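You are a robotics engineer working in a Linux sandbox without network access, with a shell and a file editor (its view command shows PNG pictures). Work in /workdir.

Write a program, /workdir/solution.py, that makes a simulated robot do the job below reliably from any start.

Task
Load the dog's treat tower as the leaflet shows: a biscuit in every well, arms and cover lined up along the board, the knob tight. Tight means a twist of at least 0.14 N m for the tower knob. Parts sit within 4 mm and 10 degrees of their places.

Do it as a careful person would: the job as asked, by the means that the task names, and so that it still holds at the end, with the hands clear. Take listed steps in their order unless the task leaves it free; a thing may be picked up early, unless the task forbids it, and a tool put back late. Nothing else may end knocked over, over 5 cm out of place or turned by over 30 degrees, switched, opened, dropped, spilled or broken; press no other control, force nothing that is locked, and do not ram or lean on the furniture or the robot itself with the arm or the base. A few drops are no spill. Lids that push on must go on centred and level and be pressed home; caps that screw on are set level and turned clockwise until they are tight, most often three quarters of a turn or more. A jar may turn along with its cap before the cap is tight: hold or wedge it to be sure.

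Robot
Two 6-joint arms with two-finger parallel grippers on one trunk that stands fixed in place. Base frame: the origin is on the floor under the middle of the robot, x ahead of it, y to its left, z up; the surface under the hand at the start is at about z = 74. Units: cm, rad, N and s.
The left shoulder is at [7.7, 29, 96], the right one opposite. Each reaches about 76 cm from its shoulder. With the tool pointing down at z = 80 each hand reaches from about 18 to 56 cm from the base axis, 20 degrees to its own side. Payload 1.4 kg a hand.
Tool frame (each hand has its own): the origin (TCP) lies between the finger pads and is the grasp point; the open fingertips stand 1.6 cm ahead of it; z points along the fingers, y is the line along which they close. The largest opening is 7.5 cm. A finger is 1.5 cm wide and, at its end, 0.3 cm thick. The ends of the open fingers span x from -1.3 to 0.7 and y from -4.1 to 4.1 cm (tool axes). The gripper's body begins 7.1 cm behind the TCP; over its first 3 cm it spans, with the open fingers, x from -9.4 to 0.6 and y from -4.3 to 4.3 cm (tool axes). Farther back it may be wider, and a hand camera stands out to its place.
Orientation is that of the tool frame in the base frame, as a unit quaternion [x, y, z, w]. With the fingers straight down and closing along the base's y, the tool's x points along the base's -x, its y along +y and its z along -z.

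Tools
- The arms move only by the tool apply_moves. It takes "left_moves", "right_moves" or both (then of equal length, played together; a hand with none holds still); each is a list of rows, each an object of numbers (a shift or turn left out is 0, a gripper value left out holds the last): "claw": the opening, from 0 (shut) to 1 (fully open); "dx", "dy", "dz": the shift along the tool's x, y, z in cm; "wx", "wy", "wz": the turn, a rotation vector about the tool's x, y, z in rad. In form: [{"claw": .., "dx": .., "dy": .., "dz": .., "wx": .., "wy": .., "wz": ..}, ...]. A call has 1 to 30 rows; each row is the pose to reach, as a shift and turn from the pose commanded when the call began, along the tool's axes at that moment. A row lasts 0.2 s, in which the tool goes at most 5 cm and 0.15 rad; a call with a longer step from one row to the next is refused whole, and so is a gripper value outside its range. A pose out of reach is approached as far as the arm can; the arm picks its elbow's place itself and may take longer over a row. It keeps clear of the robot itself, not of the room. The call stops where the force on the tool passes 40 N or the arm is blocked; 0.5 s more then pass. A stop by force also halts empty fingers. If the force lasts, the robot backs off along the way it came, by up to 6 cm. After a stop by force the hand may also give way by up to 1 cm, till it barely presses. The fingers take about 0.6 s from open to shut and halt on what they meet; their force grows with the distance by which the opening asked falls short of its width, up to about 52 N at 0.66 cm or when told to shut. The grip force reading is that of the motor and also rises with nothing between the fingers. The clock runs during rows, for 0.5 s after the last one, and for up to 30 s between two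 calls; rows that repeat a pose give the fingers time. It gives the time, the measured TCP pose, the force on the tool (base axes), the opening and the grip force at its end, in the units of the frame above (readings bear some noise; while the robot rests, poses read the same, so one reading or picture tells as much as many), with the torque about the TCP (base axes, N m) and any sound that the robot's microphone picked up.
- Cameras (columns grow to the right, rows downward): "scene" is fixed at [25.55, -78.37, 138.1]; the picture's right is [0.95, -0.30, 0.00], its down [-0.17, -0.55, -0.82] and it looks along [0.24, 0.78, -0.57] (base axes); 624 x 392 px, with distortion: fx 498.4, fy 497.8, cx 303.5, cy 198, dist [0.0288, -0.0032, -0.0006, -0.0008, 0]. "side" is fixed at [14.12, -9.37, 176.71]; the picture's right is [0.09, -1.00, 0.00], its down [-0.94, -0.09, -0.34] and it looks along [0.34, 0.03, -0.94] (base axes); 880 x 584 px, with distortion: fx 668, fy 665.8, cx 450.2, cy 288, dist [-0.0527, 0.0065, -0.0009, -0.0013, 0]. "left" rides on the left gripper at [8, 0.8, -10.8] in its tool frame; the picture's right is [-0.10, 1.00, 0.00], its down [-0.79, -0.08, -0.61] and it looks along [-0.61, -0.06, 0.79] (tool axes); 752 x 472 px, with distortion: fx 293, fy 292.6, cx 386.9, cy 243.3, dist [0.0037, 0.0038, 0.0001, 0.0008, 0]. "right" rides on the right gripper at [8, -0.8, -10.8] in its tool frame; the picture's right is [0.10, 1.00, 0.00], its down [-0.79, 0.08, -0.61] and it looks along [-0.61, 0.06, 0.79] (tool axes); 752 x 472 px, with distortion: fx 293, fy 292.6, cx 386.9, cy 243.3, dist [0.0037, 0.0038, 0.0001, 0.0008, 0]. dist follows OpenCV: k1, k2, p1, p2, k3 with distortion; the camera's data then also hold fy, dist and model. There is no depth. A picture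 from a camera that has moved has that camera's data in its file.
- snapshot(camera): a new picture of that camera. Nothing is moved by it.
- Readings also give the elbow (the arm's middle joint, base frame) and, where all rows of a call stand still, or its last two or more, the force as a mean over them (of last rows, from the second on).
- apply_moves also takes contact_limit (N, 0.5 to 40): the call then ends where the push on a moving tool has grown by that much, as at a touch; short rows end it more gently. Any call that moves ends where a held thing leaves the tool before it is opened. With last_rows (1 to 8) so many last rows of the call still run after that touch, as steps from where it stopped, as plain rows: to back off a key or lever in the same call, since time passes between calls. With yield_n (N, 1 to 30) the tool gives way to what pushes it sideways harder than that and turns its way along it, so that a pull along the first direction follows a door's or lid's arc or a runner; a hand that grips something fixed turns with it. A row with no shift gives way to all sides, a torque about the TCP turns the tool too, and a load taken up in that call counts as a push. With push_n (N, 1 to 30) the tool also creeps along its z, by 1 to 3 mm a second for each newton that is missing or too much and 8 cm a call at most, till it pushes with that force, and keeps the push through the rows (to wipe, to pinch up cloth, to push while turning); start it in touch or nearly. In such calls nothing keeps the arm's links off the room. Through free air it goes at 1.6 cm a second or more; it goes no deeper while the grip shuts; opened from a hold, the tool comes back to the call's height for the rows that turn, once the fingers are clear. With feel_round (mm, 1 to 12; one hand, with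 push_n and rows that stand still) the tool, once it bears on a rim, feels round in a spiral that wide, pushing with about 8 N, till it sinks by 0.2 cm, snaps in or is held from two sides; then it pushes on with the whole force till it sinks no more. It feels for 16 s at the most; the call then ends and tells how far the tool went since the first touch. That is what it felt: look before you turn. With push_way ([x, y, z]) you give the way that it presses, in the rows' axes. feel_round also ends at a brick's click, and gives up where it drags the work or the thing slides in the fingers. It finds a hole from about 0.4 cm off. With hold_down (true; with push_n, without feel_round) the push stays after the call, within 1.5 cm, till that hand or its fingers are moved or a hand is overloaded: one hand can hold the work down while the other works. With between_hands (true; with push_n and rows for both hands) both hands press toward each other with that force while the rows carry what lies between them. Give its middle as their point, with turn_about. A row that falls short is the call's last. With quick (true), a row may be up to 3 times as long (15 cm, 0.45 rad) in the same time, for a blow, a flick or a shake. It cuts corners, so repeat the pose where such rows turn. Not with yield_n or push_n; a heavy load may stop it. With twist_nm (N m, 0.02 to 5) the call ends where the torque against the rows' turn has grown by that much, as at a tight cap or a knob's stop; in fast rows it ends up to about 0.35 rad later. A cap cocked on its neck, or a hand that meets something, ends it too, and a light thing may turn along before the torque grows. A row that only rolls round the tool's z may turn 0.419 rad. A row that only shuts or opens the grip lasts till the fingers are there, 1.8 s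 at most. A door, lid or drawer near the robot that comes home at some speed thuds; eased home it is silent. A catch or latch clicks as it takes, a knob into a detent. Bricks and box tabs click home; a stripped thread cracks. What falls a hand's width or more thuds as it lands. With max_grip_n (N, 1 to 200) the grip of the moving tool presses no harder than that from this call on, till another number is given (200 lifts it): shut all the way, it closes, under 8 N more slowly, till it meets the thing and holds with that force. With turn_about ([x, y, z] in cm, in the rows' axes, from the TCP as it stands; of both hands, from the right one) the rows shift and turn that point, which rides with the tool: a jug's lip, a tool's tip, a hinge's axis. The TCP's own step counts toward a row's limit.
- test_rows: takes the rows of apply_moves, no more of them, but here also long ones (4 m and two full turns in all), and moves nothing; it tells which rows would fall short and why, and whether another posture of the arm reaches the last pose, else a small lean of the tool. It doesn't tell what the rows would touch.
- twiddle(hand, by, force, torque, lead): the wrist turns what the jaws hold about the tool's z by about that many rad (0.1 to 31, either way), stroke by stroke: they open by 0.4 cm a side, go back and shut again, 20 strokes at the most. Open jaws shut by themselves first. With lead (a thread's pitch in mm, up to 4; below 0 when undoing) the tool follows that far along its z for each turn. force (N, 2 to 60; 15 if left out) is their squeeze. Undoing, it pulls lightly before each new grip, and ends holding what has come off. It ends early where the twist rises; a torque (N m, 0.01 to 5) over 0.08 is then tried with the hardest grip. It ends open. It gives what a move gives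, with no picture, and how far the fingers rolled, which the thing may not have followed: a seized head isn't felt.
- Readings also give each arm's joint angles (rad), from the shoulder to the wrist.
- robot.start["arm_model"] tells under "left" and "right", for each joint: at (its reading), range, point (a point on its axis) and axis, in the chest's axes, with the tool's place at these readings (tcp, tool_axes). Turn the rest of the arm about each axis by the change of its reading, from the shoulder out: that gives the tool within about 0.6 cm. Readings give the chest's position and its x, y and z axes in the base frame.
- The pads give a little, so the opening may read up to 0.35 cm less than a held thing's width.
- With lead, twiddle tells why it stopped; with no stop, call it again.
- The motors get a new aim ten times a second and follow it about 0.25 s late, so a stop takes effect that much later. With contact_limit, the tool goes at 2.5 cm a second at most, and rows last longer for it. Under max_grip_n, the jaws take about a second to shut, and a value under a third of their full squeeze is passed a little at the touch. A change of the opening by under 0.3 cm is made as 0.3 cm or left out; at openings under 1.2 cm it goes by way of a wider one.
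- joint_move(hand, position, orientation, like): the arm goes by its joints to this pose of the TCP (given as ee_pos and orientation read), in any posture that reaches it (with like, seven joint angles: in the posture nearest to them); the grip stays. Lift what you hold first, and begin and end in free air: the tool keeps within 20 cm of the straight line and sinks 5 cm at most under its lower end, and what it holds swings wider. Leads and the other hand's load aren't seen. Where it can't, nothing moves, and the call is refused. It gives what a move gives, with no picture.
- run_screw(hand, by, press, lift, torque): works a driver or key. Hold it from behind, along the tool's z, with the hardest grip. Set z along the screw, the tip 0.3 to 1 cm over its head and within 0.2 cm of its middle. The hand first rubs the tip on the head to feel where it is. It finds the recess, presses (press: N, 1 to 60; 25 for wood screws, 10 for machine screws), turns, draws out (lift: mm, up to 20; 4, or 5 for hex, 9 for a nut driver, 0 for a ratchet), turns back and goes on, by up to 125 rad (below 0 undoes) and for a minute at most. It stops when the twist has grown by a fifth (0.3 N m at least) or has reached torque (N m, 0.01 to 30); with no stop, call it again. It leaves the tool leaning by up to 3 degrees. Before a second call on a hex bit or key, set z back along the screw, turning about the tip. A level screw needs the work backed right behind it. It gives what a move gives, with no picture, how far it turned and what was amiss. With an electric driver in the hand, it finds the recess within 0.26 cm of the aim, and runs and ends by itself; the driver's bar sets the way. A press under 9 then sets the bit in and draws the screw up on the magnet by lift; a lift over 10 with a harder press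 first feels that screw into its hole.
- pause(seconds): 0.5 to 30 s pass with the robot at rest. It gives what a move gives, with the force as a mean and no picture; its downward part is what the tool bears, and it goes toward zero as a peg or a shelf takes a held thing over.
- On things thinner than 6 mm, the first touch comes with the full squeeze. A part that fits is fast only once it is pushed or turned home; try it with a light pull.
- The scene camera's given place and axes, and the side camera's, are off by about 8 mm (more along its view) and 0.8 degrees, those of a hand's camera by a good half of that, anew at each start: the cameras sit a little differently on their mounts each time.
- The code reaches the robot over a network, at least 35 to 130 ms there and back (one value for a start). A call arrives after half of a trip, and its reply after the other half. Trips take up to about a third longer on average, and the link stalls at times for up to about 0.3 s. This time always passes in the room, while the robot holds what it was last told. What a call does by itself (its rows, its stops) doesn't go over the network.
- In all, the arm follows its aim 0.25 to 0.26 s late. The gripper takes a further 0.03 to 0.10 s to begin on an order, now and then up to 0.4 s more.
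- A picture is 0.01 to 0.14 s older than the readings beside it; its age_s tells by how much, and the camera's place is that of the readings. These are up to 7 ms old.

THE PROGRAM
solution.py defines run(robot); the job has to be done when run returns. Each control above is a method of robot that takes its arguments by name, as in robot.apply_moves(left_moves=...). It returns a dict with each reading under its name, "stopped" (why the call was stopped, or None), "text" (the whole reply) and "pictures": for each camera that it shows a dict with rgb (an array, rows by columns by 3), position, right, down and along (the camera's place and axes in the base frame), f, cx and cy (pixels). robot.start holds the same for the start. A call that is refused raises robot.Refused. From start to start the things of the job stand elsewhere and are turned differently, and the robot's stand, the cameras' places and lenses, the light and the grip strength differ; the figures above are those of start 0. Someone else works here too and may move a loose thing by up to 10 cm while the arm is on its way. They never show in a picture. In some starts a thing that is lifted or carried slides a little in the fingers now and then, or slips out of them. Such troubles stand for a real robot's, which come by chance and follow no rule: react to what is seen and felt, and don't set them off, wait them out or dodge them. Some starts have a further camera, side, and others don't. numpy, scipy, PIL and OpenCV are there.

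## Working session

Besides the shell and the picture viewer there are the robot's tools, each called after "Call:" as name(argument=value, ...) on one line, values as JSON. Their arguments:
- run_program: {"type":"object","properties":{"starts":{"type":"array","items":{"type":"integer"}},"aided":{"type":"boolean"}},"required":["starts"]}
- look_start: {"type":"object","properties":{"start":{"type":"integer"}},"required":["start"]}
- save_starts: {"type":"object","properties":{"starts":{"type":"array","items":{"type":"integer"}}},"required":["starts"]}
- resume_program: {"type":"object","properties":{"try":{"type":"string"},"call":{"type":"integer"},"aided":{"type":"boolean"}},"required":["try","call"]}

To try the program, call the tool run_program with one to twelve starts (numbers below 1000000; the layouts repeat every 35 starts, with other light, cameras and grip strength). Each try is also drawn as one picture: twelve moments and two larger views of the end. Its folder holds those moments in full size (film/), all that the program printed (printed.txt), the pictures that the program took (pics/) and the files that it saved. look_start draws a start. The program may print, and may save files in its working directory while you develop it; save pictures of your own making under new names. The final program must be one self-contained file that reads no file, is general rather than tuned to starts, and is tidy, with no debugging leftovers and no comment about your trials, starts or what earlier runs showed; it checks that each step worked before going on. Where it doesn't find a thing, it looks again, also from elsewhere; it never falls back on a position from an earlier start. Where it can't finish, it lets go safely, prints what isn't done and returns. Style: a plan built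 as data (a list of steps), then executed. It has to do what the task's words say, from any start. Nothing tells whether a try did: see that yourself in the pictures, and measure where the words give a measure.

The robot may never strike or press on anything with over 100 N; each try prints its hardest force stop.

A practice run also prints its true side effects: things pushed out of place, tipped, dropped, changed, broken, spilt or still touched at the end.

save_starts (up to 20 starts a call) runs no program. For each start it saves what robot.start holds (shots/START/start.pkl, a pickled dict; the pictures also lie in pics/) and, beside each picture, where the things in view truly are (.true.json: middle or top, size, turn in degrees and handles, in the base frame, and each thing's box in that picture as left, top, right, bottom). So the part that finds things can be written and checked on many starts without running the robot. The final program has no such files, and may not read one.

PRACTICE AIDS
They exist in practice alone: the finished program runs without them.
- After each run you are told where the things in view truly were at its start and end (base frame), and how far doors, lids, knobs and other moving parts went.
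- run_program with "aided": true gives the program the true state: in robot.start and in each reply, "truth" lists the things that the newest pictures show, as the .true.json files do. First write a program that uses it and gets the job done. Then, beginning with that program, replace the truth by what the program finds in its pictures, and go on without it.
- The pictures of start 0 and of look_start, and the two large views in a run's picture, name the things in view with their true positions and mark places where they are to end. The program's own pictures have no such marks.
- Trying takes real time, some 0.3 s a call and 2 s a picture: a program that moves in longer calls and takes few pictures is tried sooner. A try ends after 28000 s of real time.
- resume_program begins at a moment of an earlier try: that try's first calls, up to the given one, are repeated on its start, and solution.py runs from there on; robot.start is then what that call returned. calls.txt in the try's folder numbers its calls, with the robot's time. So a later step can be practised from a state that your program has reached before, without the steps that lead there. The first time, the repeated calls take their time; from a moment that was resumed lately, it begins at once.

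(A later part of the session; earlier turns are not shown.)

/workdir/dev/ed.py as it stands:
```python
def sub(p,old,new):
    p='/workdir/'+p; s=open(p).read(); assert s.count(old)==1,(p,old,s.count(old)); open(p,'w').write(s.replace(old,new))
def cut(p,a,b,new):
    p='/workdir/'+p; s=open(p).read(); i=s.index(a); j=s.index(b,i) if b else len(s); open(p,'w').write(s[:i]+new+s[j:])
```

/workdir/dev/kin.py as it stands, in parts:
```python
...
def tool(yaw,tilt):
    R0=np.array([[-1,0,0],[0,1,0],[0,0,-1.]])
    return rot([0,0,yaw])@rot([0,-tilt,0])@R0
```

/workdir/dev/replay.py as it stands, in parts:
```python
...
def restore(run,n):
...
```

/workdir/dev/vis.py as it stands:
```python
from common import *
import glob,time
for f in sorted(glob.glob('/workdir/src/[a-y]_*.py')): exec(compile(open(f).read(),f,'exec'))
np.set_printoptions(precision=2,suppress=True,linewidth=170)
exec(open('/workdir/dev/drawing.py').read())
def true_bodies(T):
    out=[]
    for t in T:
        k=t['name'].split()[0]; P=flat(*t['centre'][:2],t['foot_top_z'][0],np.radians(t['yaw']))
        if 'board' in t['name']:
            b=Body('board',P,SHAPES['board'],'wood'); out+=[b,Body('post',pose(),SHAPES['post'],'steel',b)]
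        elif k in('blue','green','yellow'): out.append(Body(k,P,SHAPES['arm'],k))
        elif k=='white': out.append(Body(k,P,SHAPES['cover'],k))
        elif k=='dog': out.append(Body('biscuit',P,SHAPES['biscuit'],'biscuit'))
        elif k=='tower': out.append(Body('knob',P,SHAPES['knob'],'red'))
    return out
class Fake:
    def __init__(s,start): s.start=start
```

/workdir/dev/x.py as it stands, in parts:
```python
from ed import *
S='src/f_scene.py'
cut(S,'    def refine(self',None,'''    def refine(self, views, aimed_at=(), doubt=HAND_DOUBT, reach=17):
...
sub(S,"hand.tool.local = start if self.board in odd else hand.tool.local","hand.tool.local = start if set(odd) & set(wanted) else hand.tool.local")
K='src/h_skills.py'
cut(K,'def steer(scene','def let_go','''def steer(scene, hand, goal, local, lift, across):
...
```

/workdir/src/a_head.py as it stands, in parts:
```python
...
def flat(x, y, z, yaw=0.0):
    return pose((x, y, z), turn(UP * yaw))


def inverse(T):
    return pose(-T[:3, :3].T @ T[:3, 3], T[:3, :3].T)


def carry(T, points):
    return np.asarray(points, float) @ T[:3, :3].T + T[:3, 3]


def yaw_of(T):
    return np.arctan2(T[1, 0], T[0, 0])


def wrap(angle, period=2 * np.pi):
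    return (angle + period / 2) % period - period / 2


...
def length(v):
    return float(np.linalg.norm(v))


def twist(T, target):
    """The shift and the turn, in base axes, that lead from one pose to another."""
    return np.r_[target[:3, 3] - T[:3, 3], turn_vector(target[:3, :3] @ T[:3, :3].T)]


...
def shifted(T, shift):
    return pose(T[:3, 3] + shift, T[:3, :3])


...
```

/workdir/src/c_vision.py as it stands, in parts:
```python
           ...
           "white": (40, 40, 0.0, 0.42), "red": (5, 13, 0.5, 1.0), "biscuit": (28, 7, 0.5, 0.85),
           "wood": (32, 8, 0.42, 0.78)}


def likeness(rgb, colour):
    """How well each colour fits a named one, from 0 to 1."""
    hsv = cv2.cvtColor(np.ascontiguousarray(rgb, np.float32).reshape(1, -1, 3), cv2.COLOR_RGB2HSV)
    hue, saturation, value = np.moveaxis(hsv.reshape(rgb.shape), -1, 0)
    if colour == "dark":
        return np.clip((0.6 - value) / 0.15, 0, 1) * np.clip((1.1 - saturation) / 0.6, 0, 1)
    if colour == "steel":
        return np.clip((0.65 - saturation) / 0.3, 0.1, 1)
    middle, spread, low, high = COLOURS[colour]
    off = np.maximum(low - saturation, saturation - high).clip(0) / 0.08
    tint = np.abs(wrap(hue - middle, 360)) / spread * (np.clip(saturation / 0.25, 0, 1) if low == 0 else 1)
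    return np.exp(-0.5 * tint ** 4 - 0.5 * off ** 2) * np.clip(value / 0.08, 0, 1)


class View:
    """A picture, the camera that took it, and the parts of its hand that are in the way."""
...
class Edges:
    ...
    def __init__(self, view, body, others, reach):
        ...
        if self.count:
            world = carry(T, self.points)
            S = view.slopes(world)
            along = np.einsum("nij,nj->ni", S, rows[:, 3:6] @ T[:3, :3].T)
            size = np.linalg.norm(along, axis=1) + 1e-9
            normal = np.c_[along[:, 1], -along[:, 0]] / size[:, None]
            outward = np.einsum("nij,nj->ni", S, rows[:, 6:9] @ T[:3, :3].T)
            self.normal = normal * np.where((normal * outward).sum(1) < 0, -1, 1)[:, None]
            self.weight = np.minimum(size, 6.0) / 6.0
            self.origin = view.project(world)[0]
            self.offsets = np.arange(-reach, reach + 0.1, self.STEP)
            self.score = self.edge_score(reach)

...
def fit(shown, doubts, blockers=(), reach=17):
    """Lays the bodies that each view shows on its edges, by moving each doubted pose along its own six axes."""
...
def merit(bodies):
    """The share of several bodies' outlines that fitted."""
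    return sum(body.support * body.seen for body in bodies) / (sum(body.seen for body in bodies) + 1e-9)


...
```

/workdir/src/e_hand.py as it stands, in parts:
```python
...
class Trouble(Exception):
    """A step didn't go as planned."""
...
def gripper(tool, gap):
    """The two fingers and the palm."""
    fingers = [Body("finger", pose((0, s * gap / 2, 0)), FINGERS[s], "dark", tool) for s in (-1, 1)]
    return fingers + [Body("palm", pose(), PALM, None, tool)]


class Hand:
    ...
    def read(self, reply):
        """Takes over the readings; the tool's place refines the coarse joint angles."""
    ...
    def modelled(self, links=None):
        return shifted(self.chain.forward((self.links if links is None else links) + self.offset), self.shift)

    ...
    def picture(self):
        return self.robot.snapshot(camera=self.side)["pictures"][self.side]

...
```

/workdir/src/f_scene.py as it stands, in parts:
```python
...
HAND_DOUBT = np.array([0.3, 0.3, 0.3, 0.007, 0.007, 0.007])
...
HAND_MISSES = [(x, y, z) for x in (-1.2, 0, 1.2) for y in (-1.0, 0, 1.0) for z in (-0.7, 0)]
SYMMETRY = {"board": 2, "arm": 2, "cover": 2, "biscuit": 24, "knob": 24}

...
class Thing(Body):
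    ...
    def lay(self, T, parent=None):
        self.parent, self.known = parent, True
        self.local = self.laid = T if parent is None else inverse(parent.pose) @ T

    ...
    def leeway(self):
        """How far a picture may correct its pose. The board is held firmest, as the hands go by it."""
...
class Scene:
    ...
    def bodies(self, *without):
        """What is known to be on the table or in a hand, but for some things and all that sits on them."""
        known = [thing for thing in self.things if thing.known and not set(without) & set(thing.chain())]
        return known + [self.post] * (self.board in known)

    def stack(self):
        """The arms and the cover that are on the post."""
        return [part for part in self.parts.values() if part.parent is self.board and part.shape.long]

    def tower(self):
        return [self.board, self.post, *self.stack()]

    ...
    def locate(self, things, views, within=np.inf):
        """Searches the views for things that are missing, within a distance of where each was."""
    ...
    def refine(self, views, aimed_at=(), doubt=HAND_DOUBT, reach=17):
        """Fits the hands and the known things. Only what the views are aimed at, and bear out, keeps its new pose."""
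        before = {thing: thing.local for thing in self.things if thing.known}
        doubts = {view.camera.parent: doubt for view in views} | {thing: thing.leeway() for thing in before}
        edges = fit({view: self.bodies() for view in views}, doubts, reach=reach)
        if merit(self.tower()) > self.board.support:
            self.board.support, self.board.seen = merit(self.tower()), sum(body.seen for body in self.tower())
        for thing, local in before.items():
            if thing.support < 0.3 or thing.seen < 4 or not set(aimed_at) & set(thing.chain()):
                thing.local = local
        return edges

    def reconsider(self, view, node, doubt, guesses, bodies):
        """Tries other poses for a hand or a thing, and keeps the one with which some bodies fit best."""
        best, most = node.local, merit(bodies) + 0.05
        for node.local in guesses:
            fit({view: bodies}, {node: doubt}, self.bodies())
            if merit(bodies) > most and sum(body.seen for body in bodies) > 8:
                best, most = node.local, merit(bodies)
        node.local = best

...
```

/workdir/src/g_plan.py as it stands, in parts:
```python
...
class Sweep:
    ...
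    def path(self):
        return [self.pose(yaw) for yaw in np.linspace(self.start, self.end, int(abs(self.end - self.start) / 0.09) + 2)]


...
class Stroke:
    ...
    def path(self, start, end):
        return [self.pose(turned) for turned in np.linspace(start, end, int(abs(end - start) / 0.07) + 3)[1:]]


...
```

```bash
cd /workdir && cat runs/045_start15/log.txt | cut -c1-200
```

```text
  82   158  look 1 r d[0.1 0.1 0.1 0.1 0.  0. ] board 0.88/43 blue  0.51/125 est[ 0.13 -0.17 13.53] true[ 0.13 -0.18 13.7 ] yaw -29.9/-30 tilt 0.3/0 0.1s
  85   161  look 2 r d[-0.   0.1 -0.  -0.   0.  -0. ] board 0.91/43 blue  0.51/125 est[ 0.15 -0.09 13.46] true[ 0.01 -0.1  13.6 ] yaw -29.9/-30 tilt 0.5/0 0.1s
  90   167  look 3 r d[-0.   0.1  0.   0.   0.  -0. ] board 0.91/43 blue  0.50/125 est[ 0.09 -0.04 13.42] true[ 0.01 -0.1  13.6 ] yaw -29.7/-30 tilt 0.6/0 0.1s
  92   169  look 4 r d[-0.   0.1  0.2  0.  -0.1  0. ] board 0.90/46 blue  0.49/125 est[ 0.07  0.03 12.02] true[-0.1  -0.01 12.1 ] yaw -29.6/-30 tilt 1.8/1 0.1s
  92   169   SITS blue arm 0.25 [ 0.01  0.08 -0.83] [-3.4, -1.1, -0.4]
  95   174  look 5 r d[ 0.3 -0.1  0.2 -0.  -0.1 -0. ] board 0.80/67 blue  0.51/105 est[-0.01 -0.07  5.69] true[-0.09 -0.11  5.7 ] yaw -29.9/-30 tilt 0.3/0 0.1s
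  95   174   SITS blue arm -0.9 [ 0.02 -0.07 -0.11] [-1.0, 0.7, -1.1]
  95   174  slid in 18 calls [-0.07  0.02  0.11  0.21 -0.13 -0.07] [-1.0, 0.7, -1.1]
  97   177  look 6 r d[-0.3 -0.4 -0.6 -0.6  0.4  0.2] board 0.78/35 blue  0.50/126 est[ 3.93  8.24 16.12] true[ 3.99  8.24 16.2 ] yaw -29.7/-30 tilt 1.4/1 0.5s
  99   181  look 7 r d[-0.7  0.3 -0.1  0.3  0.7  0.2] board 0.92/35 blue  0.50/126 est[ 0.16  0.88 16.49] true[ 0.19  0.83 16.7 ] yaw -29.7/-30 tilt 0.8/0 0.1s
 107   192  look 8 r d[ 0. -0. -0. -0.  0. -0.] board 0.91/39 blue  0.50/125 est[ 0.01  0.04 14.75] true[ 0.   0.  14.9] yaw -30.5/-31 tilt 0.3/1 0.1s
 112   197  look 9 r d[-0.2  0.2  0.  -0.   0.   0.2] board 0.89/38 blue  0.50/126 est[ 0.07  0.21 15.28] true[ 0.07  0.21 15.4 ] yaw -29.7/-30 tilt 0.2/0 0.1s
 118   205  look 10 r d[ 0.1  0.  -0.  -0.2 -0.1 -0.1] board 0.86/40 blue  0.51/126 est[ 0.07 -0.2  15.01] true[ 0.03 -0.2  15.2 ] yaw -30.1/-30 tilt 0.4/1 0.1s
 125   213  look 11 r d[-0.   0.   0.   0.1  0.1 -0.1] board 0.88/40 blue  0.49/126 est[-0.01  0.01 14.88] true[ 0.  0. 15.] yaw -29.9/-30 tilt 0.4/0 0.1s
 133   224  look 12 r d[ 0.1  0.   0.  -0.1 -0.2 -0. ] board 0.89/44 blue  0.50/126 est[ 0.11 -0.26 13.37] true[-0.06 -0.31 13.5 ] yaw -30.4/-30 tilt 0.3/1 0.1s
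 137   228  look 13 r d[-0.1  0.1  0.   0.1  0.   0.1] board 0.90/43 blue  0.50/126 est[ 0.11 -0.02 13.25] true[ 0.   0.  13.4] yaw -29.8/-30 tilt 0.1/0 0.1s
 139   230  look 14 r d[-0.   0.   0.2  0.  -0.1  0. ] board 0.89/47 blue  0.50/126 est[ 0.06  0.05 12.23] true[-0.1  -0.01 12.4 ] yaw -29.8/-30 tilt 0.9/1 0.1s
 139   230   SITS blue arm 0.25 [ 0.01  0.08 -0.62] [-2.1, -0.3, 0.9]
 143   237  look 15 r d[ 0.2 -0.1  0.1  0.   0.1  0. ] board 0.81/66 blue  0.52/106 est[ 0.02 -0.07  5.73] true[ 0.01 -0.1   5.7 ] yaw -29.8/-30 tilt 0.3/0 0.1s
 143   237   SITS blue arm -0.9 [ 0.05 -0.05 -0.07] [-2.4, -1.7, -1.2]
 143   237  slid in 18 calls [-0.07 -0.01  0.07  0.07 -0.26 -0.17] [-2.4, -1.7, -1.2]
 145   241  look 16 r d[-0.4 -0.5 -0.8 -0.2  0.   0.2] board 0.81/34 blue  0.51/126 est[ 3.97  8.09 16.59] true[ 4.13  7.95 16.8 ] yaw -29.5/-30 tilt 0.5/1 0.5s
 147   244  look 17 r d[-0.8  0.3 -0.  -0.   0.8  0.2] board 0.89/35 blue  0.50/126 est[ 0.17  0.92 16.93] true[ 0.28  0.85 17.1 ] yaw -30.1/-30 tilt 0.4/0 0.1s
 151   249  look 18 r d[-0.   0.  -0.  -0.2  0.2  0.1] board 0.90/39 blue  0.50/126 est[ 0.08 -0.09 14.86] true[ 0.11 -0.09 15.  ] yaw -29.9/-30 tilt 0.1/0 0.1s
 153   251  look 19 r d[ 0.1  0.2  0.  -0.   0.  -0.1] board 0.93/43 blue  0.51/126 est[ 0.27 -0.13 13.31] true[ 0.23 -0.17 13.4 ] yaw -30.3/-30 tilt 0.0/0 0.1s
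 156   254  look 20 r d[ 0.  -0.   0.  -0.2 -0.  -0. ] board 0.94/44 blue  0.51/126 est[ 0.06 -0.13 13.18] true[-0.09 -0.11 13.3 ] yaw -30.4/-30 tilt 0.7/1 0.1s
 158   256  look 21 r d[-0.   0.   0.2  0.1 -0.1  0. ] board 0.90/47 blue  0.49/126 est[ 0.03  0.   12.27] true[-0.1  -0.01 12.4 ] yaw -30.3/-30 tilt 1.4/1 0.1s
 158   256   SITS blue arm 0.25 [-0.01  0.02 -0.57] [-1.6, 0.8, -0.6]
 162   262  look 22 r d[ 0.2 -0.1  0.1  0.1  0.   0.1] board 0.80/65 blue  0.51/105 est[-0.02 -0.08  5.84] true[-0.09 -0.11  5.8 ] yaw -29.7/-30 tilt 0.1/0 0.1s
 162   262   SITS blue arm -0.9 [ 0.02 -0.08  0.04] [-1.3, 0.6, -1.0]
 162   262  slid in 11 calls [-0.08  0.04 -0.04  0.05 -0.05 -0.34] [-1.3, 0.6, -1.0]
 164   266  look 23 r d[-0.3 -0.4 -0.5 -0.5  0.5  0.3] board 0.78/33 blue  0.50/126 est[ 3.86  8.32 17.48] true[ 3.88  8.32 17.5 ] yaw -29.7/-30 tilt 0.3/0 0.5s
 166   270  look 24 r d[-0.8  0.3 -0.2  0.1  0.4  0.3] board 0.91/34 blue  0.49/126 est[ 0.29  0.88 16.84] true[ 0.38  0.86 17.  ] yaw -29.6/-30 tilt 0.4/0 0.1s
 172   277  look 25 r d[-0.   0.  -0.  -0.   0.1  0.1] board 0.87/40 blue  0.50/126 est[ 0.05 -0.04 14.93] true[ 0.   0.  15.1] yaw -29.9/-30 tilt 0.1/0 0.1s
 175   281  look 26 r d[ 0.1  0.1  0.1  0.  -0.  -0. ] board 0.92/43 blue  0.50/126 est[ 0.18 -0.1  13.45] true[ 0.01 -0.1  13.6 ] yaw -30.1/-30 tilt 0.2/0 0.1s
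 177   282  look 27 r d[-0.   0.   0.  -0.1 -0.   0. ] board 0.89/44 blue  0.49/126 est[ 0.04 -0.03 13.36] true[-0.1  -0.01 13.5 ] yaw -29.5/-30 tilt 0.6/1 0.1s
 179   284  look 28 r d[-0.   0.   0.2  0.1 -0.1  0. ] board 0.91/48 blue  0.50/126 est[ 0.05  0.03 12.07] true[-0.1  -0.01 12.2 ] yaw -29.4/-29 tilt 1.3/1 0.1s
 179   284   SITS blue arm 0.25 [ 0.    0.05 -0.78] [-2.5, -1.0, -0.4]
 182   289  look 29 r d[ 0.2 -0.1  0.1 -0.  -0.  -0. ] board 0.82/64 blue  0.52/106 est[-0.06 -0.05  6.09] true[-0.1  -0.01  6.1 ] yaw -29.8/-30 tilt 0.4/0 0.1s
 182   289   SITS blue arm -0.9 [-0.04 -0.07  0.29] [-2.6, -1.4, -0.7]
 182   289  slid in 10 calls [-0.03  0.08 -0.29  0.33 -0.17 -0.15] [-2.6, -1.4, -0.7]
```

```bash
cd /workdir/dev && cat > t47.py <<'E'
# where would a multi-start of the hand help?
from replay import *
import glob
for run in sys.argv[1:]:
    M=[]
    for f in sorted(glob.glob(f'/workdir/runs/{run}/looks/*.pkl')):
        n=int(f[-7:-4]); S,hand,wanted,tr=restore(run,n)
        if not S.board.known: continue
        view,start=View(hand.picture(),hand.camera,gripper(hand.tool,hand.gap)),hand.tool.local
        S.refine([view],wanted); fixed=S.bodies(hand.tool); m,t=merit(fixed),merit(S.tower()); M.append(m); first=hand.tool.local
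        ws=' '.join('%s %.2f'%(w.name[:5],w.support) for w in dict.fromkeys(wanted))
        if m<0.55:
            S.reconsider(view,hand.tool,HAND_DOUBT,[shifted(start,miss) for miss in HAND_MISSES],fixed); S.refine([view],wanted)
            print(run,n,'all %.2f tower %.2f -> %.2f %.2f'%(m,t,merit(fixed),merit(S.tower())),twist(first,hand.tool.local)[:3],ws,flush=True)
    print(run,'merit pct',np.percentile(M,[5,25,50]))
E
(python3 t47.py 042_start0 042_start5 042_start12 042_start15 037_start15 037_start0 037_start8 > /tmp/o1 2>&1 &  python3 t47.py 042_start4 042_start8 042_start19 042_start23 037_start2 037_start27 037_start6 > /tmp/o2 2>&1; wait); cat /tmp/o1 /tmp/o2 | cut -c1-170
```

```text
042_start0 2 all 0.38 tower 0.35 -> 0.38 0.34 [-0.07 -0.11 -0.  ] blue  0.39
042_start0 3 all 0.48 tower 0.37 -> 0.47 0.36 [-0.07 -0.04 -0.02] board 0.61 blue  0.52
042_start0 25 all 0.51 tower 0.33 -> 0.51 0.33 [-0.02  0.01 -0.  ] yello 0.48
042_start0 26 all 0.29 tower 0.29 -> 0.29 0.29 [ 0.03 -0.   -0.02] board 0.34 yello 0.15
042_start0 48 all 0.52 tower 0.00 -> 0.53 0.00 [-0.01  0.    0.01] green 0.52
042_start0 49 all 0.38 tower 0.00 -> 0.37 0.00 [ 0. -0.  0.] green 0.38
042_start0 50 all 0.21 tower 0.14 -> 0.59 0.50 [-0.73 -0.14 -0.2 ] board 0.28 green 0.50
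042_start0 62 all 0.55 tower 0.55 -> 0.56 0.56 [ 0.02 -0.02  0.03] board 0.79 green 0.46 biscu 0.63
042_start0 67 all 0.51 tower 0.47 -> 0.52 0.48 [0.13 0.01 0.02] biscu 0.79
042_start0 75 all 0.44 tower 0.44 -> 0.44 0.44 [-0.06  0.01  0.05] board 0.44 cover 0.71
042_start0 77 all 0.42 tower 0.42 -> 0.44 0.44 [-0.01  0.01  0.04] board 0.42 cover 0.74
042_start0 124 all 0.30 tower 0.34 -> 0.65 0.66 [-0.46  0.12 -0.08] board 0.50 knob 0.17
042_start0 merit pct [0.45 0.62 0.66]
042_start5 2 all 0.51 tower 0.65 -> 0.51 0.65 [-0.02 -0.03 -0.  ] blue  0.48
042_start5 3 all 0.50 tower 0.33 -> 0.50 0.33 [-0.01  0.    0.01] board 0.49 blue  0.51
042_start5 5 all 0.46 tower 0.54 -> 0.48 0.57 [-0.   -0.05 -0.01] board 0.60 blue  0.47
042_start5 6 all 0.44 tower 0.50 -> 0.45 0.52 [-0.01  0.07  0.  ] board 0.60 blue  0.48
042_start5 7 all 0.41 tower 0.46 -> 0.42 0.47 [-0.01  0.04  0.  ] board 0.55 blue  0.48
042_start5 8 all 0.47 tower 0.31 -> 0.47 0.31 [-0.02  0.01  0.01] board 0.45 blue  0.49
042_start5 12 all 0.50 tower 0.49 -> 0.50 0.49 [-0.01  0.01 -0.  ] board 0.57
042_start5 21 all 0.53 tower 0.55 -> 0.53 0.55 [ 0.02  0.05 -0.01] biscu 0.77
042_start5 23 all 0.54 tower 0.50 -> 0.54 0.50 [-0.   -0.06 -0.01] board 0.59 blue  0.54 biscu 0.72
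042_start5 24 all 0.52 tower 0.50 -> 0.53 0.50 [-0.01 -0.04  0.  ] board 0.63 blue  0.53 biscu 0.51
042_start5 33 all 0.52 tower 0.51 -> 0.53 0.51 [0.03 0.01 0.07] board 0.50 yello 0.62
042_start5 54 all 0.49 tower 0.44 -> 0.50 0.45 [-0.06 -0.11  0.01] green 0.52
042_start5 55 all 0.53 tower 0.53 -> 0.53 0.53 [ 0.03 -0.    0.03] board 0.49 green 0.50
042_start5 merit pct [0.5  0.62 0.66]
042_start12 2 all 0.45 tower 0.42 -> 0.49 0.48 [-0.11 -0.19 -0.  ] blue  0.47
042_start12 24 all 0.46 tower 0.34 -> 0.47 0.35 [0.01 0.03 0.  ] yello 0.35
042_start12 49 all 0.44 tower 0.52 -> 0.43 0.49 [-0.05 -0.04  0.  ] green 0.42
042_start12 56 all 0.35 tower 0.28 -> 0.35 0.28 [-0.01 -0.03  0.03] board 0.28 green 0.04
042_start12 merit pct [0.51 0.63 0.67]
042_start15 2 all 0.40 tower 0.40 -> 0.41 0.49 [-0.14 -0.09  0.01] blue  0.36
042_start15 3 all 0.53 tower 0.54 -> 0.53 0.53 [-0.03  0.    0.01] blue  0.57
042_start15 4 all 0.44 tower 0.49 -> 0.44 0.50 [ 0.01 -0.03 -0.  ] blue  0.39
042_start15 58 all 0.55 tower 0.53 -> 0.54 0.53 [0.01 0.08 0.02] green 0.59
042_start15 59 all 0.51 tower 0.58 -> 0.51 0.58 [-0.   -0.05  0.  ] green 0.38
042_start15 128 all 0.53 tower 0.51 -> 0.52 0.50 [-0. -0.  0.] board 0.50 blue  0.00 yello 0.70 green 0.84 cover 0.35 knob 0.82
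042_start15 133 all 0.52 tower 0.48 -> 0.51 0.48 [-0.01 -0.01  0.01] board 0.57 knob 0.65
042_start15 merit pct [0.55 0.61 0.66]
037_start15 2 all 0.40 tower 0.39 -> 0.41 0.42 [-0.16 -0.11  0.01] blue  0.39
037_start15 55 all 0.52 tower 0.60 -> 0.53 0.61 [0.02 0.08 0.  ] green 0.38
037_start15 56 all 0.32 tower 0.12 -> 0.74 0.66 [-0.89  0.2  -0.21] board 0.10 green 0.48
037_start15 merit pct [0.55 0.63 0.67]
Traceback (most recent call last):
  File "/workdir/dev/t47.py", line 15, in <module>
    print(run,'merit pct',np.percentile(M,[5,25,50]))
                          ~~~~~~~~~~~~~^^^^^^^^^^^^^
IndexError: index -1 is out of bounds for axis 0 with size 0
042_start4 1 all 0.46 tower 0.46 -> 0.46 0.45 [-0.01  0.   -0.01] blue  0.49
042_start4 2 all 0.37 tower 0.52 -> 0.37 0.51 [-0.    0.01 -0.  ] blue  0.38
042_start4 9 all 0.52 tower 0.49 -> 0.53 0.49 [0.02 0.03 0.  ] board 0.54 blue  0.52
042_start4 10 all 0.52 tower 0.48 -> 0.52 0.48 [-0.03 -0.02 -0.  ] board 0.53
042_start4 11 all 0.53 tower 0.50 -> 0.53 0.50 [0.03 0.03 0.  ] board 0.55 blue  0.52
042_start4 14 all 0.55 tower 0.52 -> 0.55 0.53 [ 0.04  0.04 -0.  ] board 0.54 blue  0.55 biscu 0.64
042_start4 50 all 0.52 tower 0.00 -> 0.52 0.00 [-0.02  0.    0.01] green 0.52
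042_start4 51 all 0.35 tower 0.00 -> 0.34 0.00 [-0. -0. -0.] green 0.35
042_start4 65 all 0.53 tower 0.53 -> 0.53 0.53 [ 0.02 -0.   -0.01] board 0.55 green 0.49 biscu 0.87
042_start4 merit pct [0.53 0.6  0.68]
042_start8 2 all 0.45 tower 0.40 -> 0.44 0.39 [ 0.02 -0.07 -0.  ] blue  0.47
042_start8 merit pct [0.6  0.63 0.67]
042_start19 2 all 0.45 tower 0.43 -> 0.46 0.43 [-0.05 -0.02 -0.  ] blue  0.41
042_start19 3 all 0.54 tower 0.40 -> 0.54 0.40 [-0.    0.03  0.02] board 0.89 blue  0.43
042_start19 47 all 0.52 tower 0.56 -> 0.53 0.58 [ 0.01 -0.04  0.  ] green 0.46
042_start19 48 all 0.44 tower 0.39 -> 0.52 0.48 [ 0.14 -0.37  0.1 ] board 0.57 green 0.46
042_start19 69 all 0.48 tower 0.65 -> 0.48 0.64 [-0.17  0.01  0.01] cover 0.29
042_start19 merit pct [0.58 0.63 0.67]
042_start23 2 all 0.47 tower 0.40 -> 0.47 0.40 [-0.06 -0.05 -0.  ] blue  0.45
042_start23 merit pct [0.59 0.62 0.68]
037_start2 2 all 0.44 tower 0.50 -> 0.45 0.50 [-0.04 -0.02  0.01] blue  0.39
037_start2 12 all 0.54 tower 0.53 -> 0.54 0.53 [ 0.03 -0.01  0.  ] biscu 0.60
037_start2 25 all 0.45 tower 0.00 -> 0.47 0.00 [-0.04 -0.11 -0.02] yello 0.45
037_start2 27 all 0.43 tower 0.00 -> 0.42 0.00 [ 0.02  0.01 -0.02] yello 0.50
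037_start2 51 all 0.54 tower 0.58 -> 0.54 0.58 [-0.02 -0.01  0.01] green 0.43
037_start2 71 all 0.54 tower 0.53 -> 0.56 0.55 [0.02 0.02 0.02] board 0.77 biscu 0.47
037_start2 74 all 0.50 tower 0.53 -> 0.59 0.53 [-0.    0.09  0.03] cover 0.35
037_start2 75 all 0.54 tower 0.50 -> 0.54 0.50 [-0.03  0.04 -0.  ] cover 0.71
037_start2 76 all 0.00 tower 0.00 -> 0.00 0.00 [0. 0. 0.] 
037_start2 85 all 0.55 tower 0.55 -> 0.57 0.57 [-0. -0. -0.] board 0.57
037_start2 87 all 0.40 tower 0.40 -> 0.47 0.47 [ 0.05  0.14 -0.  ] board 0.38
037_start2 90 all 0.45 tower 0.45 -> 0.50 0.50 [-0.03  0.07 -0.04] board 0.42
037_start2 97 all 0.42 tower 0.42 -> 0.47 0.47 [-0.02  0.13  0.04] board 0.63 knob 0.88
037_start2 98 all 0.52 tower 0.52 -> 0.52 0.52 [ 0.02 -0.02  0.01] board 0.62 knob 0.87
037_start2 99 all 0.51 tower 0.51 -> 0.50 0.50 [ 0. -0.  0.] board 0.60 knob 0.86
037_start2 100 all 0.52 tower 0.52 -> 0.51 0.51 [ 0.  0. -0.] board 0.63 knob 0.85
037_start2 101 all 0.54 tower 0.54 -> 0.53 0.53 [ 0.01 -0.01 -0.  ] board 0.65 knob 0.87
037_start2 merit pct [0.47 0.62 0.66]
037_start27 52 all 0.29 tower 0.00 -> 0.28 0.00 [ 0.03  0.01 -0.03] green 0.29
037_start27 53 all 0.51 tower 0.51 -> 0.51 0.50 [ 0.03 -0.18 -0.03] green 0.53
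037_start27 54 all 0.50 tower 0.53 -> 0.50 0.52 [ 0.    0.12 -0.  ] green 0.47
037_start27 merit pct [0.61 0.66 0.71]
037_start6 17 all 0.32 tower 0.28 -> 0.39 0.35 [ 0.15 -0.2  -0.1 ] board 0.68 biscu 0.62
037_start6 18 all 0.47 tower 0.44 -> 0.57 0.56 [-0.04 -0.07 -0.02] board 0.60 biscu 0.54
037_start6 20 all 0.54 tower 0.56 -> 0.54 0.55 [ 0.    0.01 -0.  ] board 0.66 biscu 0.45
037_start6 22 all 0.48 tower 0.43 -> 0.48 0.44 [ 0.09  0.   -0.01] yello 0.61
037_start6 23 all 0.44 tower 0.45 -> 0.44 0.45 [0.   0.03 0.  ] yello 0.43
037_start6 32 all 0.53 tower 0.48 -> 0.53 0.49 [0.03 0.04 0.01] board 0.62 blue  0.59 yello 0.39
037_start6 33 all 0.52 tower 0.45 -> 0.52 0.44 [-0.02 -0.01  0.  ] board 0.56
037_start6 34 all 0.55 tower 0.48 -> 0.55 0.49 [0.04 0.03 0.  ] board 0.60 blue  0.58 yello 0.41
037_start6 35 all 0.52 tower 0.42 -> 0.52 0.43 [-0.04 -0.07 -0.04] biscu 0.78
037_start6 37 all 0.33 tower 0.26 -> 0.48 0.46 [ 0.33  0.13 -0.1 ] board 0.25 biscu 0.55
037_start6 38 all 0.53 tower 0.52 -> 0.52 0.50 [-0.02  0.   -0.01] board 0.63 biscu 0.65
037_start6 39 all 0.53 tower 0.50 -> 0.54 0.51 [-0.01  0.01  0.  ] board 0.64 biscu 0.55
037_start6 42 all 0.54 tower 0.52 -> 0.55 0.52 [-0.04 -0.03  0.01] biscu 0.69
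037_start6 43 all 0.53 tower 0.51 -> 0.53 0.52 [ 0.03 -0.03  0.  ] board 0.69 biscu 0.56
037_start6 44 all 0.50 tower 0.49 -> 0.51 0.49 [ 0.01 -0.01  0.  ] board 0.56 biscu 0.61
037_start6 45 all 0.50 tower 0.49 -> 0.50 0.49 [ 0.   -0.02 -0.  ] board 0.51 biscu 0.50
037_start6 48 all 0.31 tower 0.78 -> 0.40 0.78 [-0.25 -0.05 -0.03] green 0.28
037_start6 57 all 0.54 tower 0.53 -> 0.51 0.51 [-0.03  0.11  0.11] board 0.63 blue  0.48 yello 0.46 green 0.56
037_start6 58 all 0.51 tower 0.50 -> 0.51 0.50 [ 0.01  0.01 -0.  ] board 0.48
037_start6 59 all 0.54 tower 0.53 -> 0.54 0.53 [ 0.02 -0.02  0.02] board 0.78 blue  0.29 yello 0.45 green 0.56
037_start6 62 all 0.48 tower 0.46 -> 0.51 0.49 [ 0.04  0.01 -0.01] board 0.67 biscu 0.52
037_start6 63 all 0.50 tower 0.49 -> 0.50 0.49 [ 0.   -0.02  0.  ] board 0.81 biscu 0.57
037_start6 64 all 0.51 tower 0.50 -> 0.51 0.50 [-0.  0. -0.] board 0.79 biscu 0.42
037_start6 68 all 0.51 tower 0.45 -> 0.52 0.46 [ 0.01 -0.04  0.03] board 0.66 biscu 0.68
037_start6 81 all 0.54 tower 0.53 -> 0.54 0.52 [-0.01 -0.01 -0.01] board 0.52 blue  0.86 yello 0.31 green 0.65 cover 0.48
037_start6 86 all 0.51 tower 0.49 -> 0.51 0.50 [0.02 0.03 0.  ] board 0.79
037_start6 87 all 0.52 tower 0.51 -> 0.52 0.51 [ 0.  0. -0.] board 0.81 blue  0.42 yello 0.30 green 0.54 cover 0.45
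037_start6 94 all 0.55 tower 0.55 -> 0.55 0.55 [ 0. -0. -0.] board 0.75 knob 0.91
037_start6 95 all 0.54 tower 0.54 -> 0.54 0.54 [ 0. -0. -0.] board 0.75 knob 0.91
037_start6 96 all 0.54 tower 0.54 -> 0.54 0.54 [-0.  0.  0.] board 0.78 knob 0.90
037_start6 98 all 0.49 tower 0.46 -> 0.48 0.46 [-0. -0. -0.] board 0.58 knob 0.67
037_start6 99 all 0.49 tower 0.45 -> 0.50 0.46 [0.04 0.01 0.01] board 0.55 knob 0.74
037_start6 100 all 0.50 tower 0.46 -> 0.50 0.45 [0.   0.01 0.01] board 0.49 knob 0.76
037_start6 101 all 0.50 tower 0.46 -> 0.50 0.46 [0.01 0.01 0.01] board 0.53 knob 0.76
037_start6 102 all 0.49 tower 0.45 -> 0.49 0.44 [-0.  0.  0.] board 0.53 knob 0.77
037_start6 103 all 0.50 tower 0.46 -> 0.48 0.46 [-0.01 -0.01 -0.01] board 0.53 knob 0.78
037_start6 104 all 0.51 tower 0.45 -> 0.51 0.47 [-0. -0. -0.] board 0.48 knob 0.82
037_start6 105 all 0.50 tower 0.44 -> 0.51 0.46 [0.04 0.01 0.  ] board 0.51 knob 0.78
037_start6 106 all 0.51 tower 0.46 -> 0.50 0.46 [-0. -0. -0.] board 0.54 knob 0.81
037_start6 107 all 0.51 tower 0.47 -> 0.51 0.47 [-0.  0.  0.] board 0.57 knob 0.78
037_start6 108 all 0.49 tower 0.45 -> 0.50 0.45 [0.   0.01 0.  ] board 0.53 knob 0.75
037_start6 109 all 0.50 tower 0.46 -> 0.51 0.46 [ 0.01 -0.   -0.  ] board 0.54 knob 0.76
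037_start6 110 all 0.50 tower 0.46 -> 0.50 0.45 [-0.  0.  0.] board 0.53 knob 0.77
037_start6 111 all 0.49 tower 0.44 -> 0.49 0.44 [-0.  0.  0.] board 0.50 knob 0.77
037_start6 112 all 0.51 tower 0.47 -> 0.50 0.46 [-0.05 -0.02 -0.02] board 0.50 knob 0.76
037_start6 113 all 0.50 tower 0.45 -> 0.50 0.46 [0.01 0.   0.  ] board 0.53 knob 0.79
037_start6 114 all 0.51 tower 0.46 -> 0.51 0.46 [-0.    0.01  0.01] board 0.59 knob 0.80
037_start6 115 all 0.50 tower 0.45 -> 0.49 0.45 [ 0. -0.  0.] board 0.53 knob 0.80
037_start6 116 all 0.51 tower 0.46 -> 0.51 0.47 [0. 0. 0.] board 0.56 knob 0.78
037_start6 117 all 0.48 tower 0.44 -> 0.48 0.44 [ 0.01 -0.   -0.  ] board 0.50 knob 0.74
037_start6 118 all 0.49 tower 0.45 -> 0.49 0.45 [-0.01  0.   -0.  ] board 0.52 knob 0.72
037_start6 119 all 0.50 tower 0.46 -> 0.50 0.46 [0.   0.01 0.01] board 0.58 knob 0.77
037_start6 120 all 0.50 tower 0.47 -> 0.51 0.47 [0. 0. 0.] board 0.57 knob 0.74
037_start6 121 all 0.50 tower 0.46 -> 0.50 0.46 [0. 0. 0.] board 0.54 knob 0.78
037_start6 122 all 0.50 tower 0.46 -> 0.49 0.45 [ 0.01 -0.   -0.  ] board 0.55 knob 0.74
037_start6 123 all 0.52 tower 0.46 -> 0.53 0.47 [-0.04 -0.01 -0.01] board 0.66 blue  0.00 yello 0.00 green 0.56 cover 0.45 knob 0.73
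037_start6 merit pct [0.48 0.51 0.56]
```

```bash
cd /workdir/dev && python3 replay.py 042_start4 51 037_start6:48 037_start27:52 042_start12:24 042_start15:2 042_start0:26
```

```text
51 the green arm isn't where it was
51 green arm 0.13/101
48 green arm 0.62/157
52 green arm 0.55/129
24 yellow arm 0.36/56
2 blue arm 0.35/134
26 the board isn't where it was
26 board 0.33/18 board 0.33/18 yellow arm 0.15/125
```

View /workdir/dev/a.png

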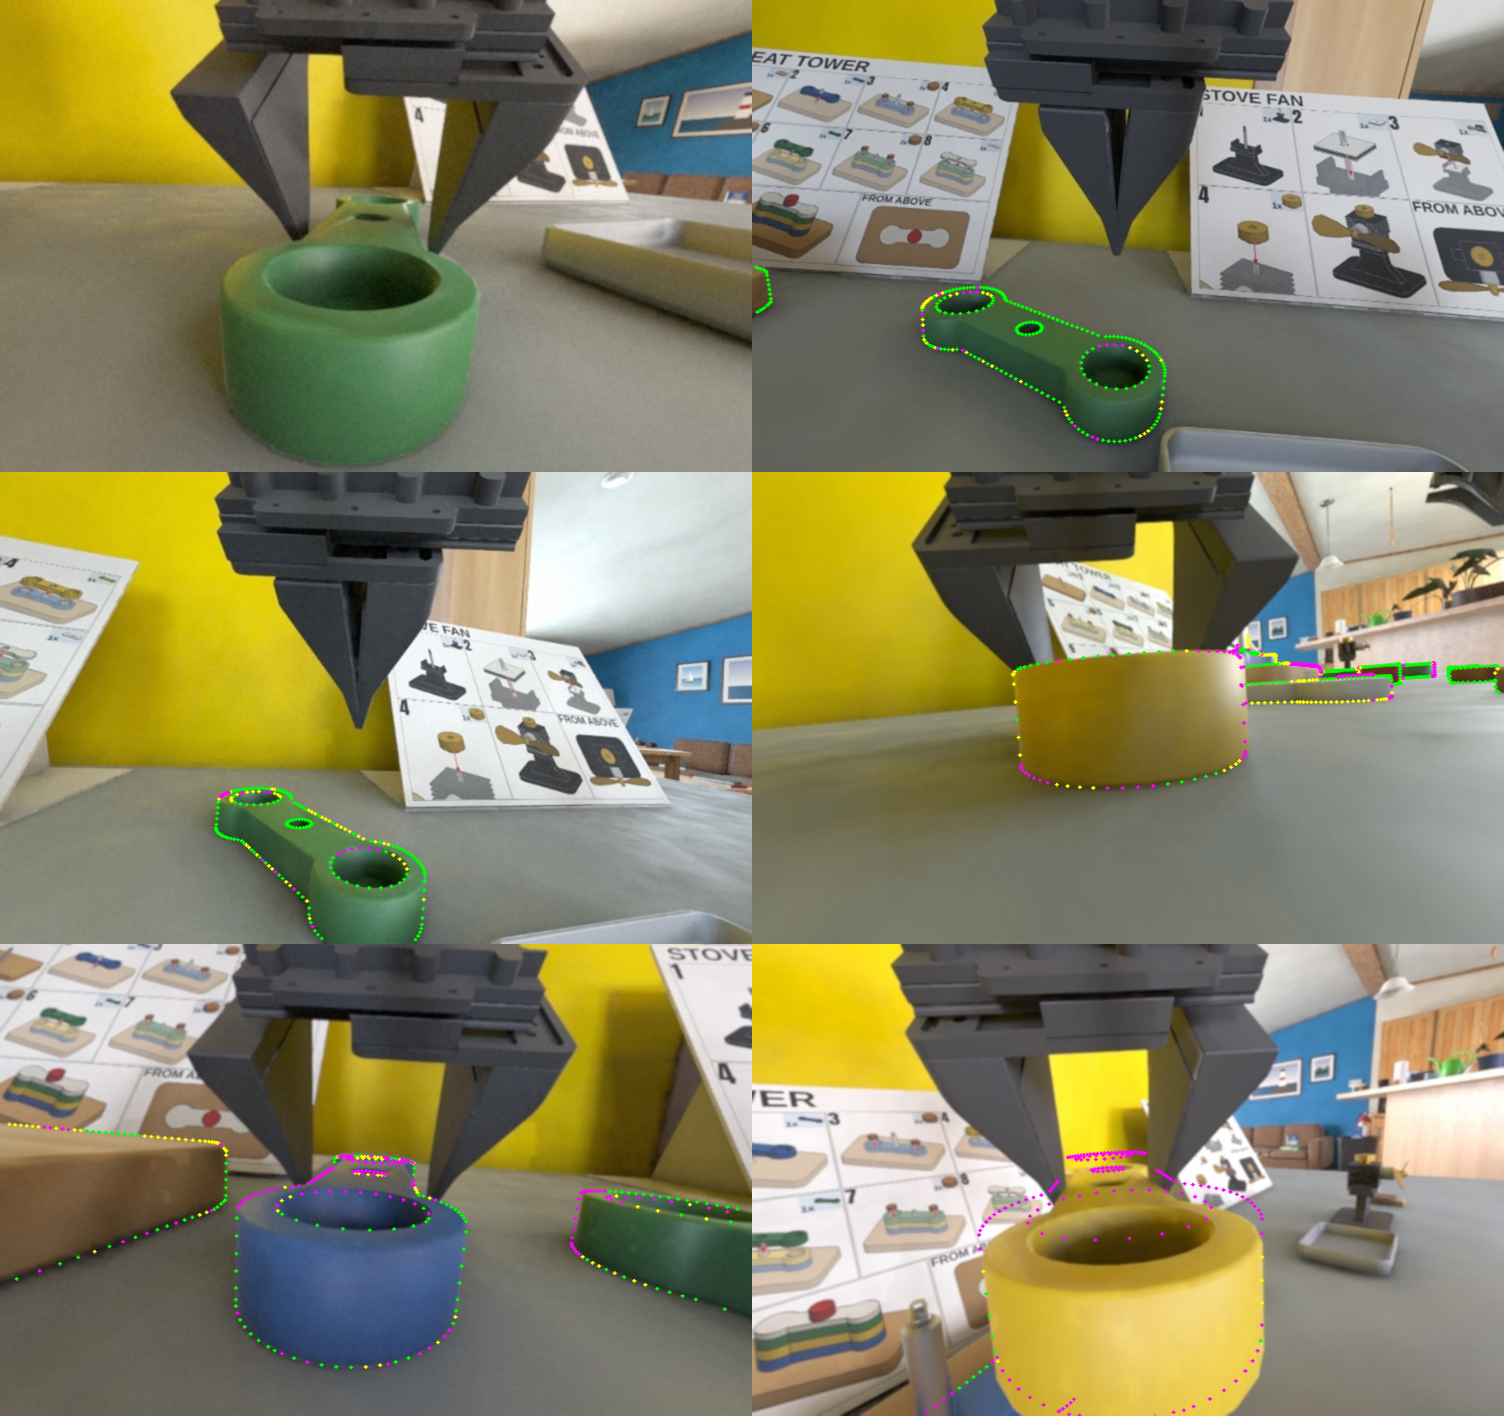

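```bash
cd /workdir/dev && cat > /tmp/e.py <<'E'
from ed import *
H='src/h_skills.py'; F='src/f_scene.py'; V='src/c_vision.py'
cut(F,'    def reconsider',None,'''    def reconsider(self, view, wanted, node, doubt, guesses, bodies):
        """Where some bodies fit badly, tries other poses for a hand or a thing, and keeps one that is clearly better."""
        if merit(bodies) < 0.42:
            best, most = node.local, merit(bodies) + 0.13
            for node.local in guesses:
                fit({view: bodies}, {node: doubt}, self.bodies())
                if merit(bodies) > most and sum(body.seen for body in bodies) > 8:
                    best, most = node.local, merit(bodies)
            node.local = best
            self.refine([view], wanted)

    def look(self, hand, *wanted):
        """Corrects a hand and the wanted things from a picture, and searches it for what has been moved."""
        view, start, held = View(hand.picture(), hand.camera, gripper(hand.tool, hand.gap)), hand.tool.local, hand.held
        if held in self.biscuits:
            held.local = held.laid
        self.refine([view], wanted)
        if held in wanted:
            self.reconsider(view, wanted, held, held.leeway(), held.guesses(), [held])
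        if self.board in wanted:
            guesses = [shifted(start, miss) for miss in HAND_MISSES]
            self.reconsider(view, wanted, hand.tool, HAND_DOUBT, guesses, self.bodies(hand.tool))
        odd = [thing for thing in self.things[1:] if thing.parent is None and (
            thing in wanted and not (thing.known and thing.support > 0.5)
            or thing.known and thing.seen > 12 and thing.support < 0.2)]
        if odd:
            hand.tool.local = start if set(odd) & set(wanted) else hand.tool.local
            for thing in odd:
                local, support = thing.local, thing.support * thing.known
                self.locate([thing], [view], within=13.0)
                if support > max(PLAIN, thing.support * thing.known - 0.05):
                    thing.lay(local)
            self.refine([view], wanted)
        for part in self.stack():
            if part in wanted and self.board.known and part.seen > 8:
                self.reconsider(view, wanted, part, part.leeway(), part.guesses(), [part])
        hand.fix = twist(hand.modelled(), hand.tool.pose)
        for thing in wanted:
            felt = thing is held and thing.kind == "biscuit" and hand.squeeze > 0.6
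            if not thing.known or thing.support < PLAIN and not felt:
                thing.known = thing.parent is not None and not thing.held
                raise Trouble(f"the {thing.name} isn't where it was")
''')
sub(F,'''if thing.support < 0.3 or thing.seen < 4 or not''','''if thing.support < PLAIN or thing.seen < 4 or not''')
sub(F,'''SYMMETRY = {''','''PLAIN = 0.27  # the share of its outline that has to fit for a thing to count as seen
SYMMETRY = {''')
sub(V,'''            self.weight = np.minimum(size, 6.0) / 6.0
''','''            slope = (eye[2] - self.points[:, 2]) / np.linalg.norm(eye - self.points, axis=1)
            grazed = (np.abs(self.points[:, 2] - body.shape.height) < 0.1) & (slope > 0) & (body.colour in GLOSSY)
            self.weight = np.minimum(size, 6.0) / 6.0 * np.where(grazed, np.clip(slope / 0.35, 0.3, 1), 1)
''')
sub(V,'''def likeness(''','''def likeness(''')
sub(V,'''           "wood": (32, 8, 0.42, 0.78)}
''','''           "wood": (32, 8, 0.42, 0.78)}
GLOSSY = ("blue", "green", "yellow")  # seen at a low angle, these tops mirror the room, so their edges count less
''')
E
python3 - <<'E'
import sys; sys.path.insert(0,'/workdir/dev'); exec(open('/tmp/e.py').read())
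E
cat > t43.py <<'E'
# replay all looks; report troubles and large errors against the truth, relative to the board
from replay import *
import glob,vis
KEY={'board': 'treat', 'blue arm': 'blue', 'yellow arm': 'yellow', 'green arm': 'green', 'cover': 'white', 'knob': 'tower', 'biscuit': 'dog'}
def err(S,w,tr):
    b=[x for x in tr if 'board' in x['name']]; c=[x for x in tr if x['name'].startswith(KEY[w.name])]
    if not b or not c: return None
    b=b[0]; Bt=flat(*b['centre'][:2],74,np.radians(b['yaw']))
    if abs(wrap(yaw_of(Bt)-yaw_of(S.board.pose)))>1.5: Bt=Bt@flat(0,0,0,np.pi)
    e=carry(Bt@inverse(S.board.pose)@w.pose,(0,0,w.shape.height/2))
    return min((e-x['centre'] for x in c),key=length)
if __name__=='__main__':
  exec(os.environ.get('SET',''),vars(vis)); E={}; U={}; low=[]
  for run in sys.argv[1:]:
    laid=None
    for f in sorted(glob.glob(f'/workdir/runs/{run}/looks/*.pkl')):
        n=int(f[-7:-4]); S,hand,wanted,tr=restore(run,n)
        if not S.board.known: continue
        if hand.held is None: laid=None
        elif laid is None: laid=hand.held.local
        if hand.held: hand.held.laid=laid; hand.squeeze=2
        try: S.look(hand,*wanted)
        except Trouble as e: print(run,n,e); continue
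        for w in wanted:
            U.setdefault(w.kind+('H' if w.held else 'P' if w.parent else ''),[]).append(w.support)
            if w.support<0.36: low.append('%s:%d %s %.2f'%(run,n,w.name[:5],w.support))
        if hand.held in wanted and tr and (e:=err(S,hand.held,tr)) is not None:
            if length(e[:2])>0.35: print('   ',run,n,hand.held.name,e,'%.2f'%hand.held.support)
            else: E.setdefault(hand.held.kind,[]).append(e)
  print(*['%s rms %s'%(k,np.sqrt((np.array(v)**2).mean(0)).round(3).tolist()) for k,v in E.items()])
  print(*['%s %s'%(k,np.percentile(v,[0,10,50])) for k,v in sorted(U.items())]); print(low)
E
R="042_start0 042_start4 042_start15 042_start19 037_start6"; time ( (SET="GLOSSY=()" python3 t43.py $R > /tmp/o1 2>&1 &  python3 t43.py $R > /tmp/o2 2>&1; wait) ); cat /tmp/o1; echo; cat /tmp/o2
```

```text
042_start0 126 the green arm isn't where it was
042_start15 128 the blue arm isn't where it was
042_start15 135 the blue arm isn't where it was
    042_start19 15 biscuit [-0.03 -0.36 -0.14] 0.68
    037_start6 43 biscuit [ 0.24 -0.27 -0.12] 0.56
    037_start6 68 biscuit [-0.5   0.14  0.19] 0.68
037_start6 123 the blue arm isn't where it was
arm rms [0.082, 0.14, 0.157] biscuit rms [0.125, 0.095, 0.064] cover rms [0.107, 0.095, 0.07] knob rms [0.129, 0.066, 0.098]
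arm [0.35 0.38 0.58] armH [0.35 0.45 0.5 ] armP [0.29 0.52 0.66] biscuit [0.51 0.68 0.79] biscuitH [0.27 0.52 0.69] biscuitP [0.71 0.76 0.85] board [0.42 0.57 0.73] cover [0.72 0.73 0.85] coverH [0.62 0.67 0.77] coverP [0.41 0.54 0.74] knob [0.58 0.67 0.78] knobH [0.76 0.79 0.89] knobP [0.6  0.67 0.78]
['042_start4:51 green 0.35', '042_start15:2 blue  0.35', '042_start15:31 biscu 0.27', '042_start19:118 blue  0.35', '042_start19:126 blue  0.31', '037_start6:25 yello 0.35', '037_start6:26 yello 0.35', '037_start6:59 blue  0.29', '037_start6:81 yello 0.32', '037_start6:87 yello 0.30', '037_start6:124 yello 0.31']

042_start0 126 the green arm isn't where it was
042_start15 128 the blue arm isn't where it was
042_start15 135 the blue arm isn't where it was
    042_start19 15 biscuit [-0.04 -0.36 -0.14] 0.68
    037_start6 43 biscuit [ 0.25 -0.28 -0.12] 0.56
    037_start6 68 biscuit [-0.5   0.14  0.19] 0.68
037_start6 123 the blue arm isn't where it was
arm rms [0.085, 0.139, 0.143] biscuit rms [0.126, 0.096, 0.064] cover rms [0.107, 0.095, 0.07] knob rms [0.129, 0.066, 0.098]
arm [0.36 0.42 0.57] armH [0.36 0.49 0.56] armP [0.29 0.52 0.67] biscuit [0.51 0.68 0.79] biscuitH [0.27 0.52 0.69] biscuitP [0.71 0.76 0.85] board [0.42 0.57 0.73] cover [0.72 0.73 0.85] coverH [0.62 0.67 0.77] coverP [0.41 0.54 0.74] knob [0.58 0.67 0.78] knobH [0.76 0.79 0.89] knobP [0.59 0.67 0.78]
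['042_start4:51 green 0.36', '042_start15:31 biscu 0.27', '042_start19:118 blue  0.35', '042_start19:126 blue  0.31', '037_start6:25 yello 0.36', '037_start6:26 yello 0.36', '037_start6:59 blue  0.29', '037_start6:81 yello 0.32', '037_start6:87 yello 0.30', '037_start6:124 yello 0.31']
real	2m33.310s
user	5m3.302s
sys	0m0.455s
```

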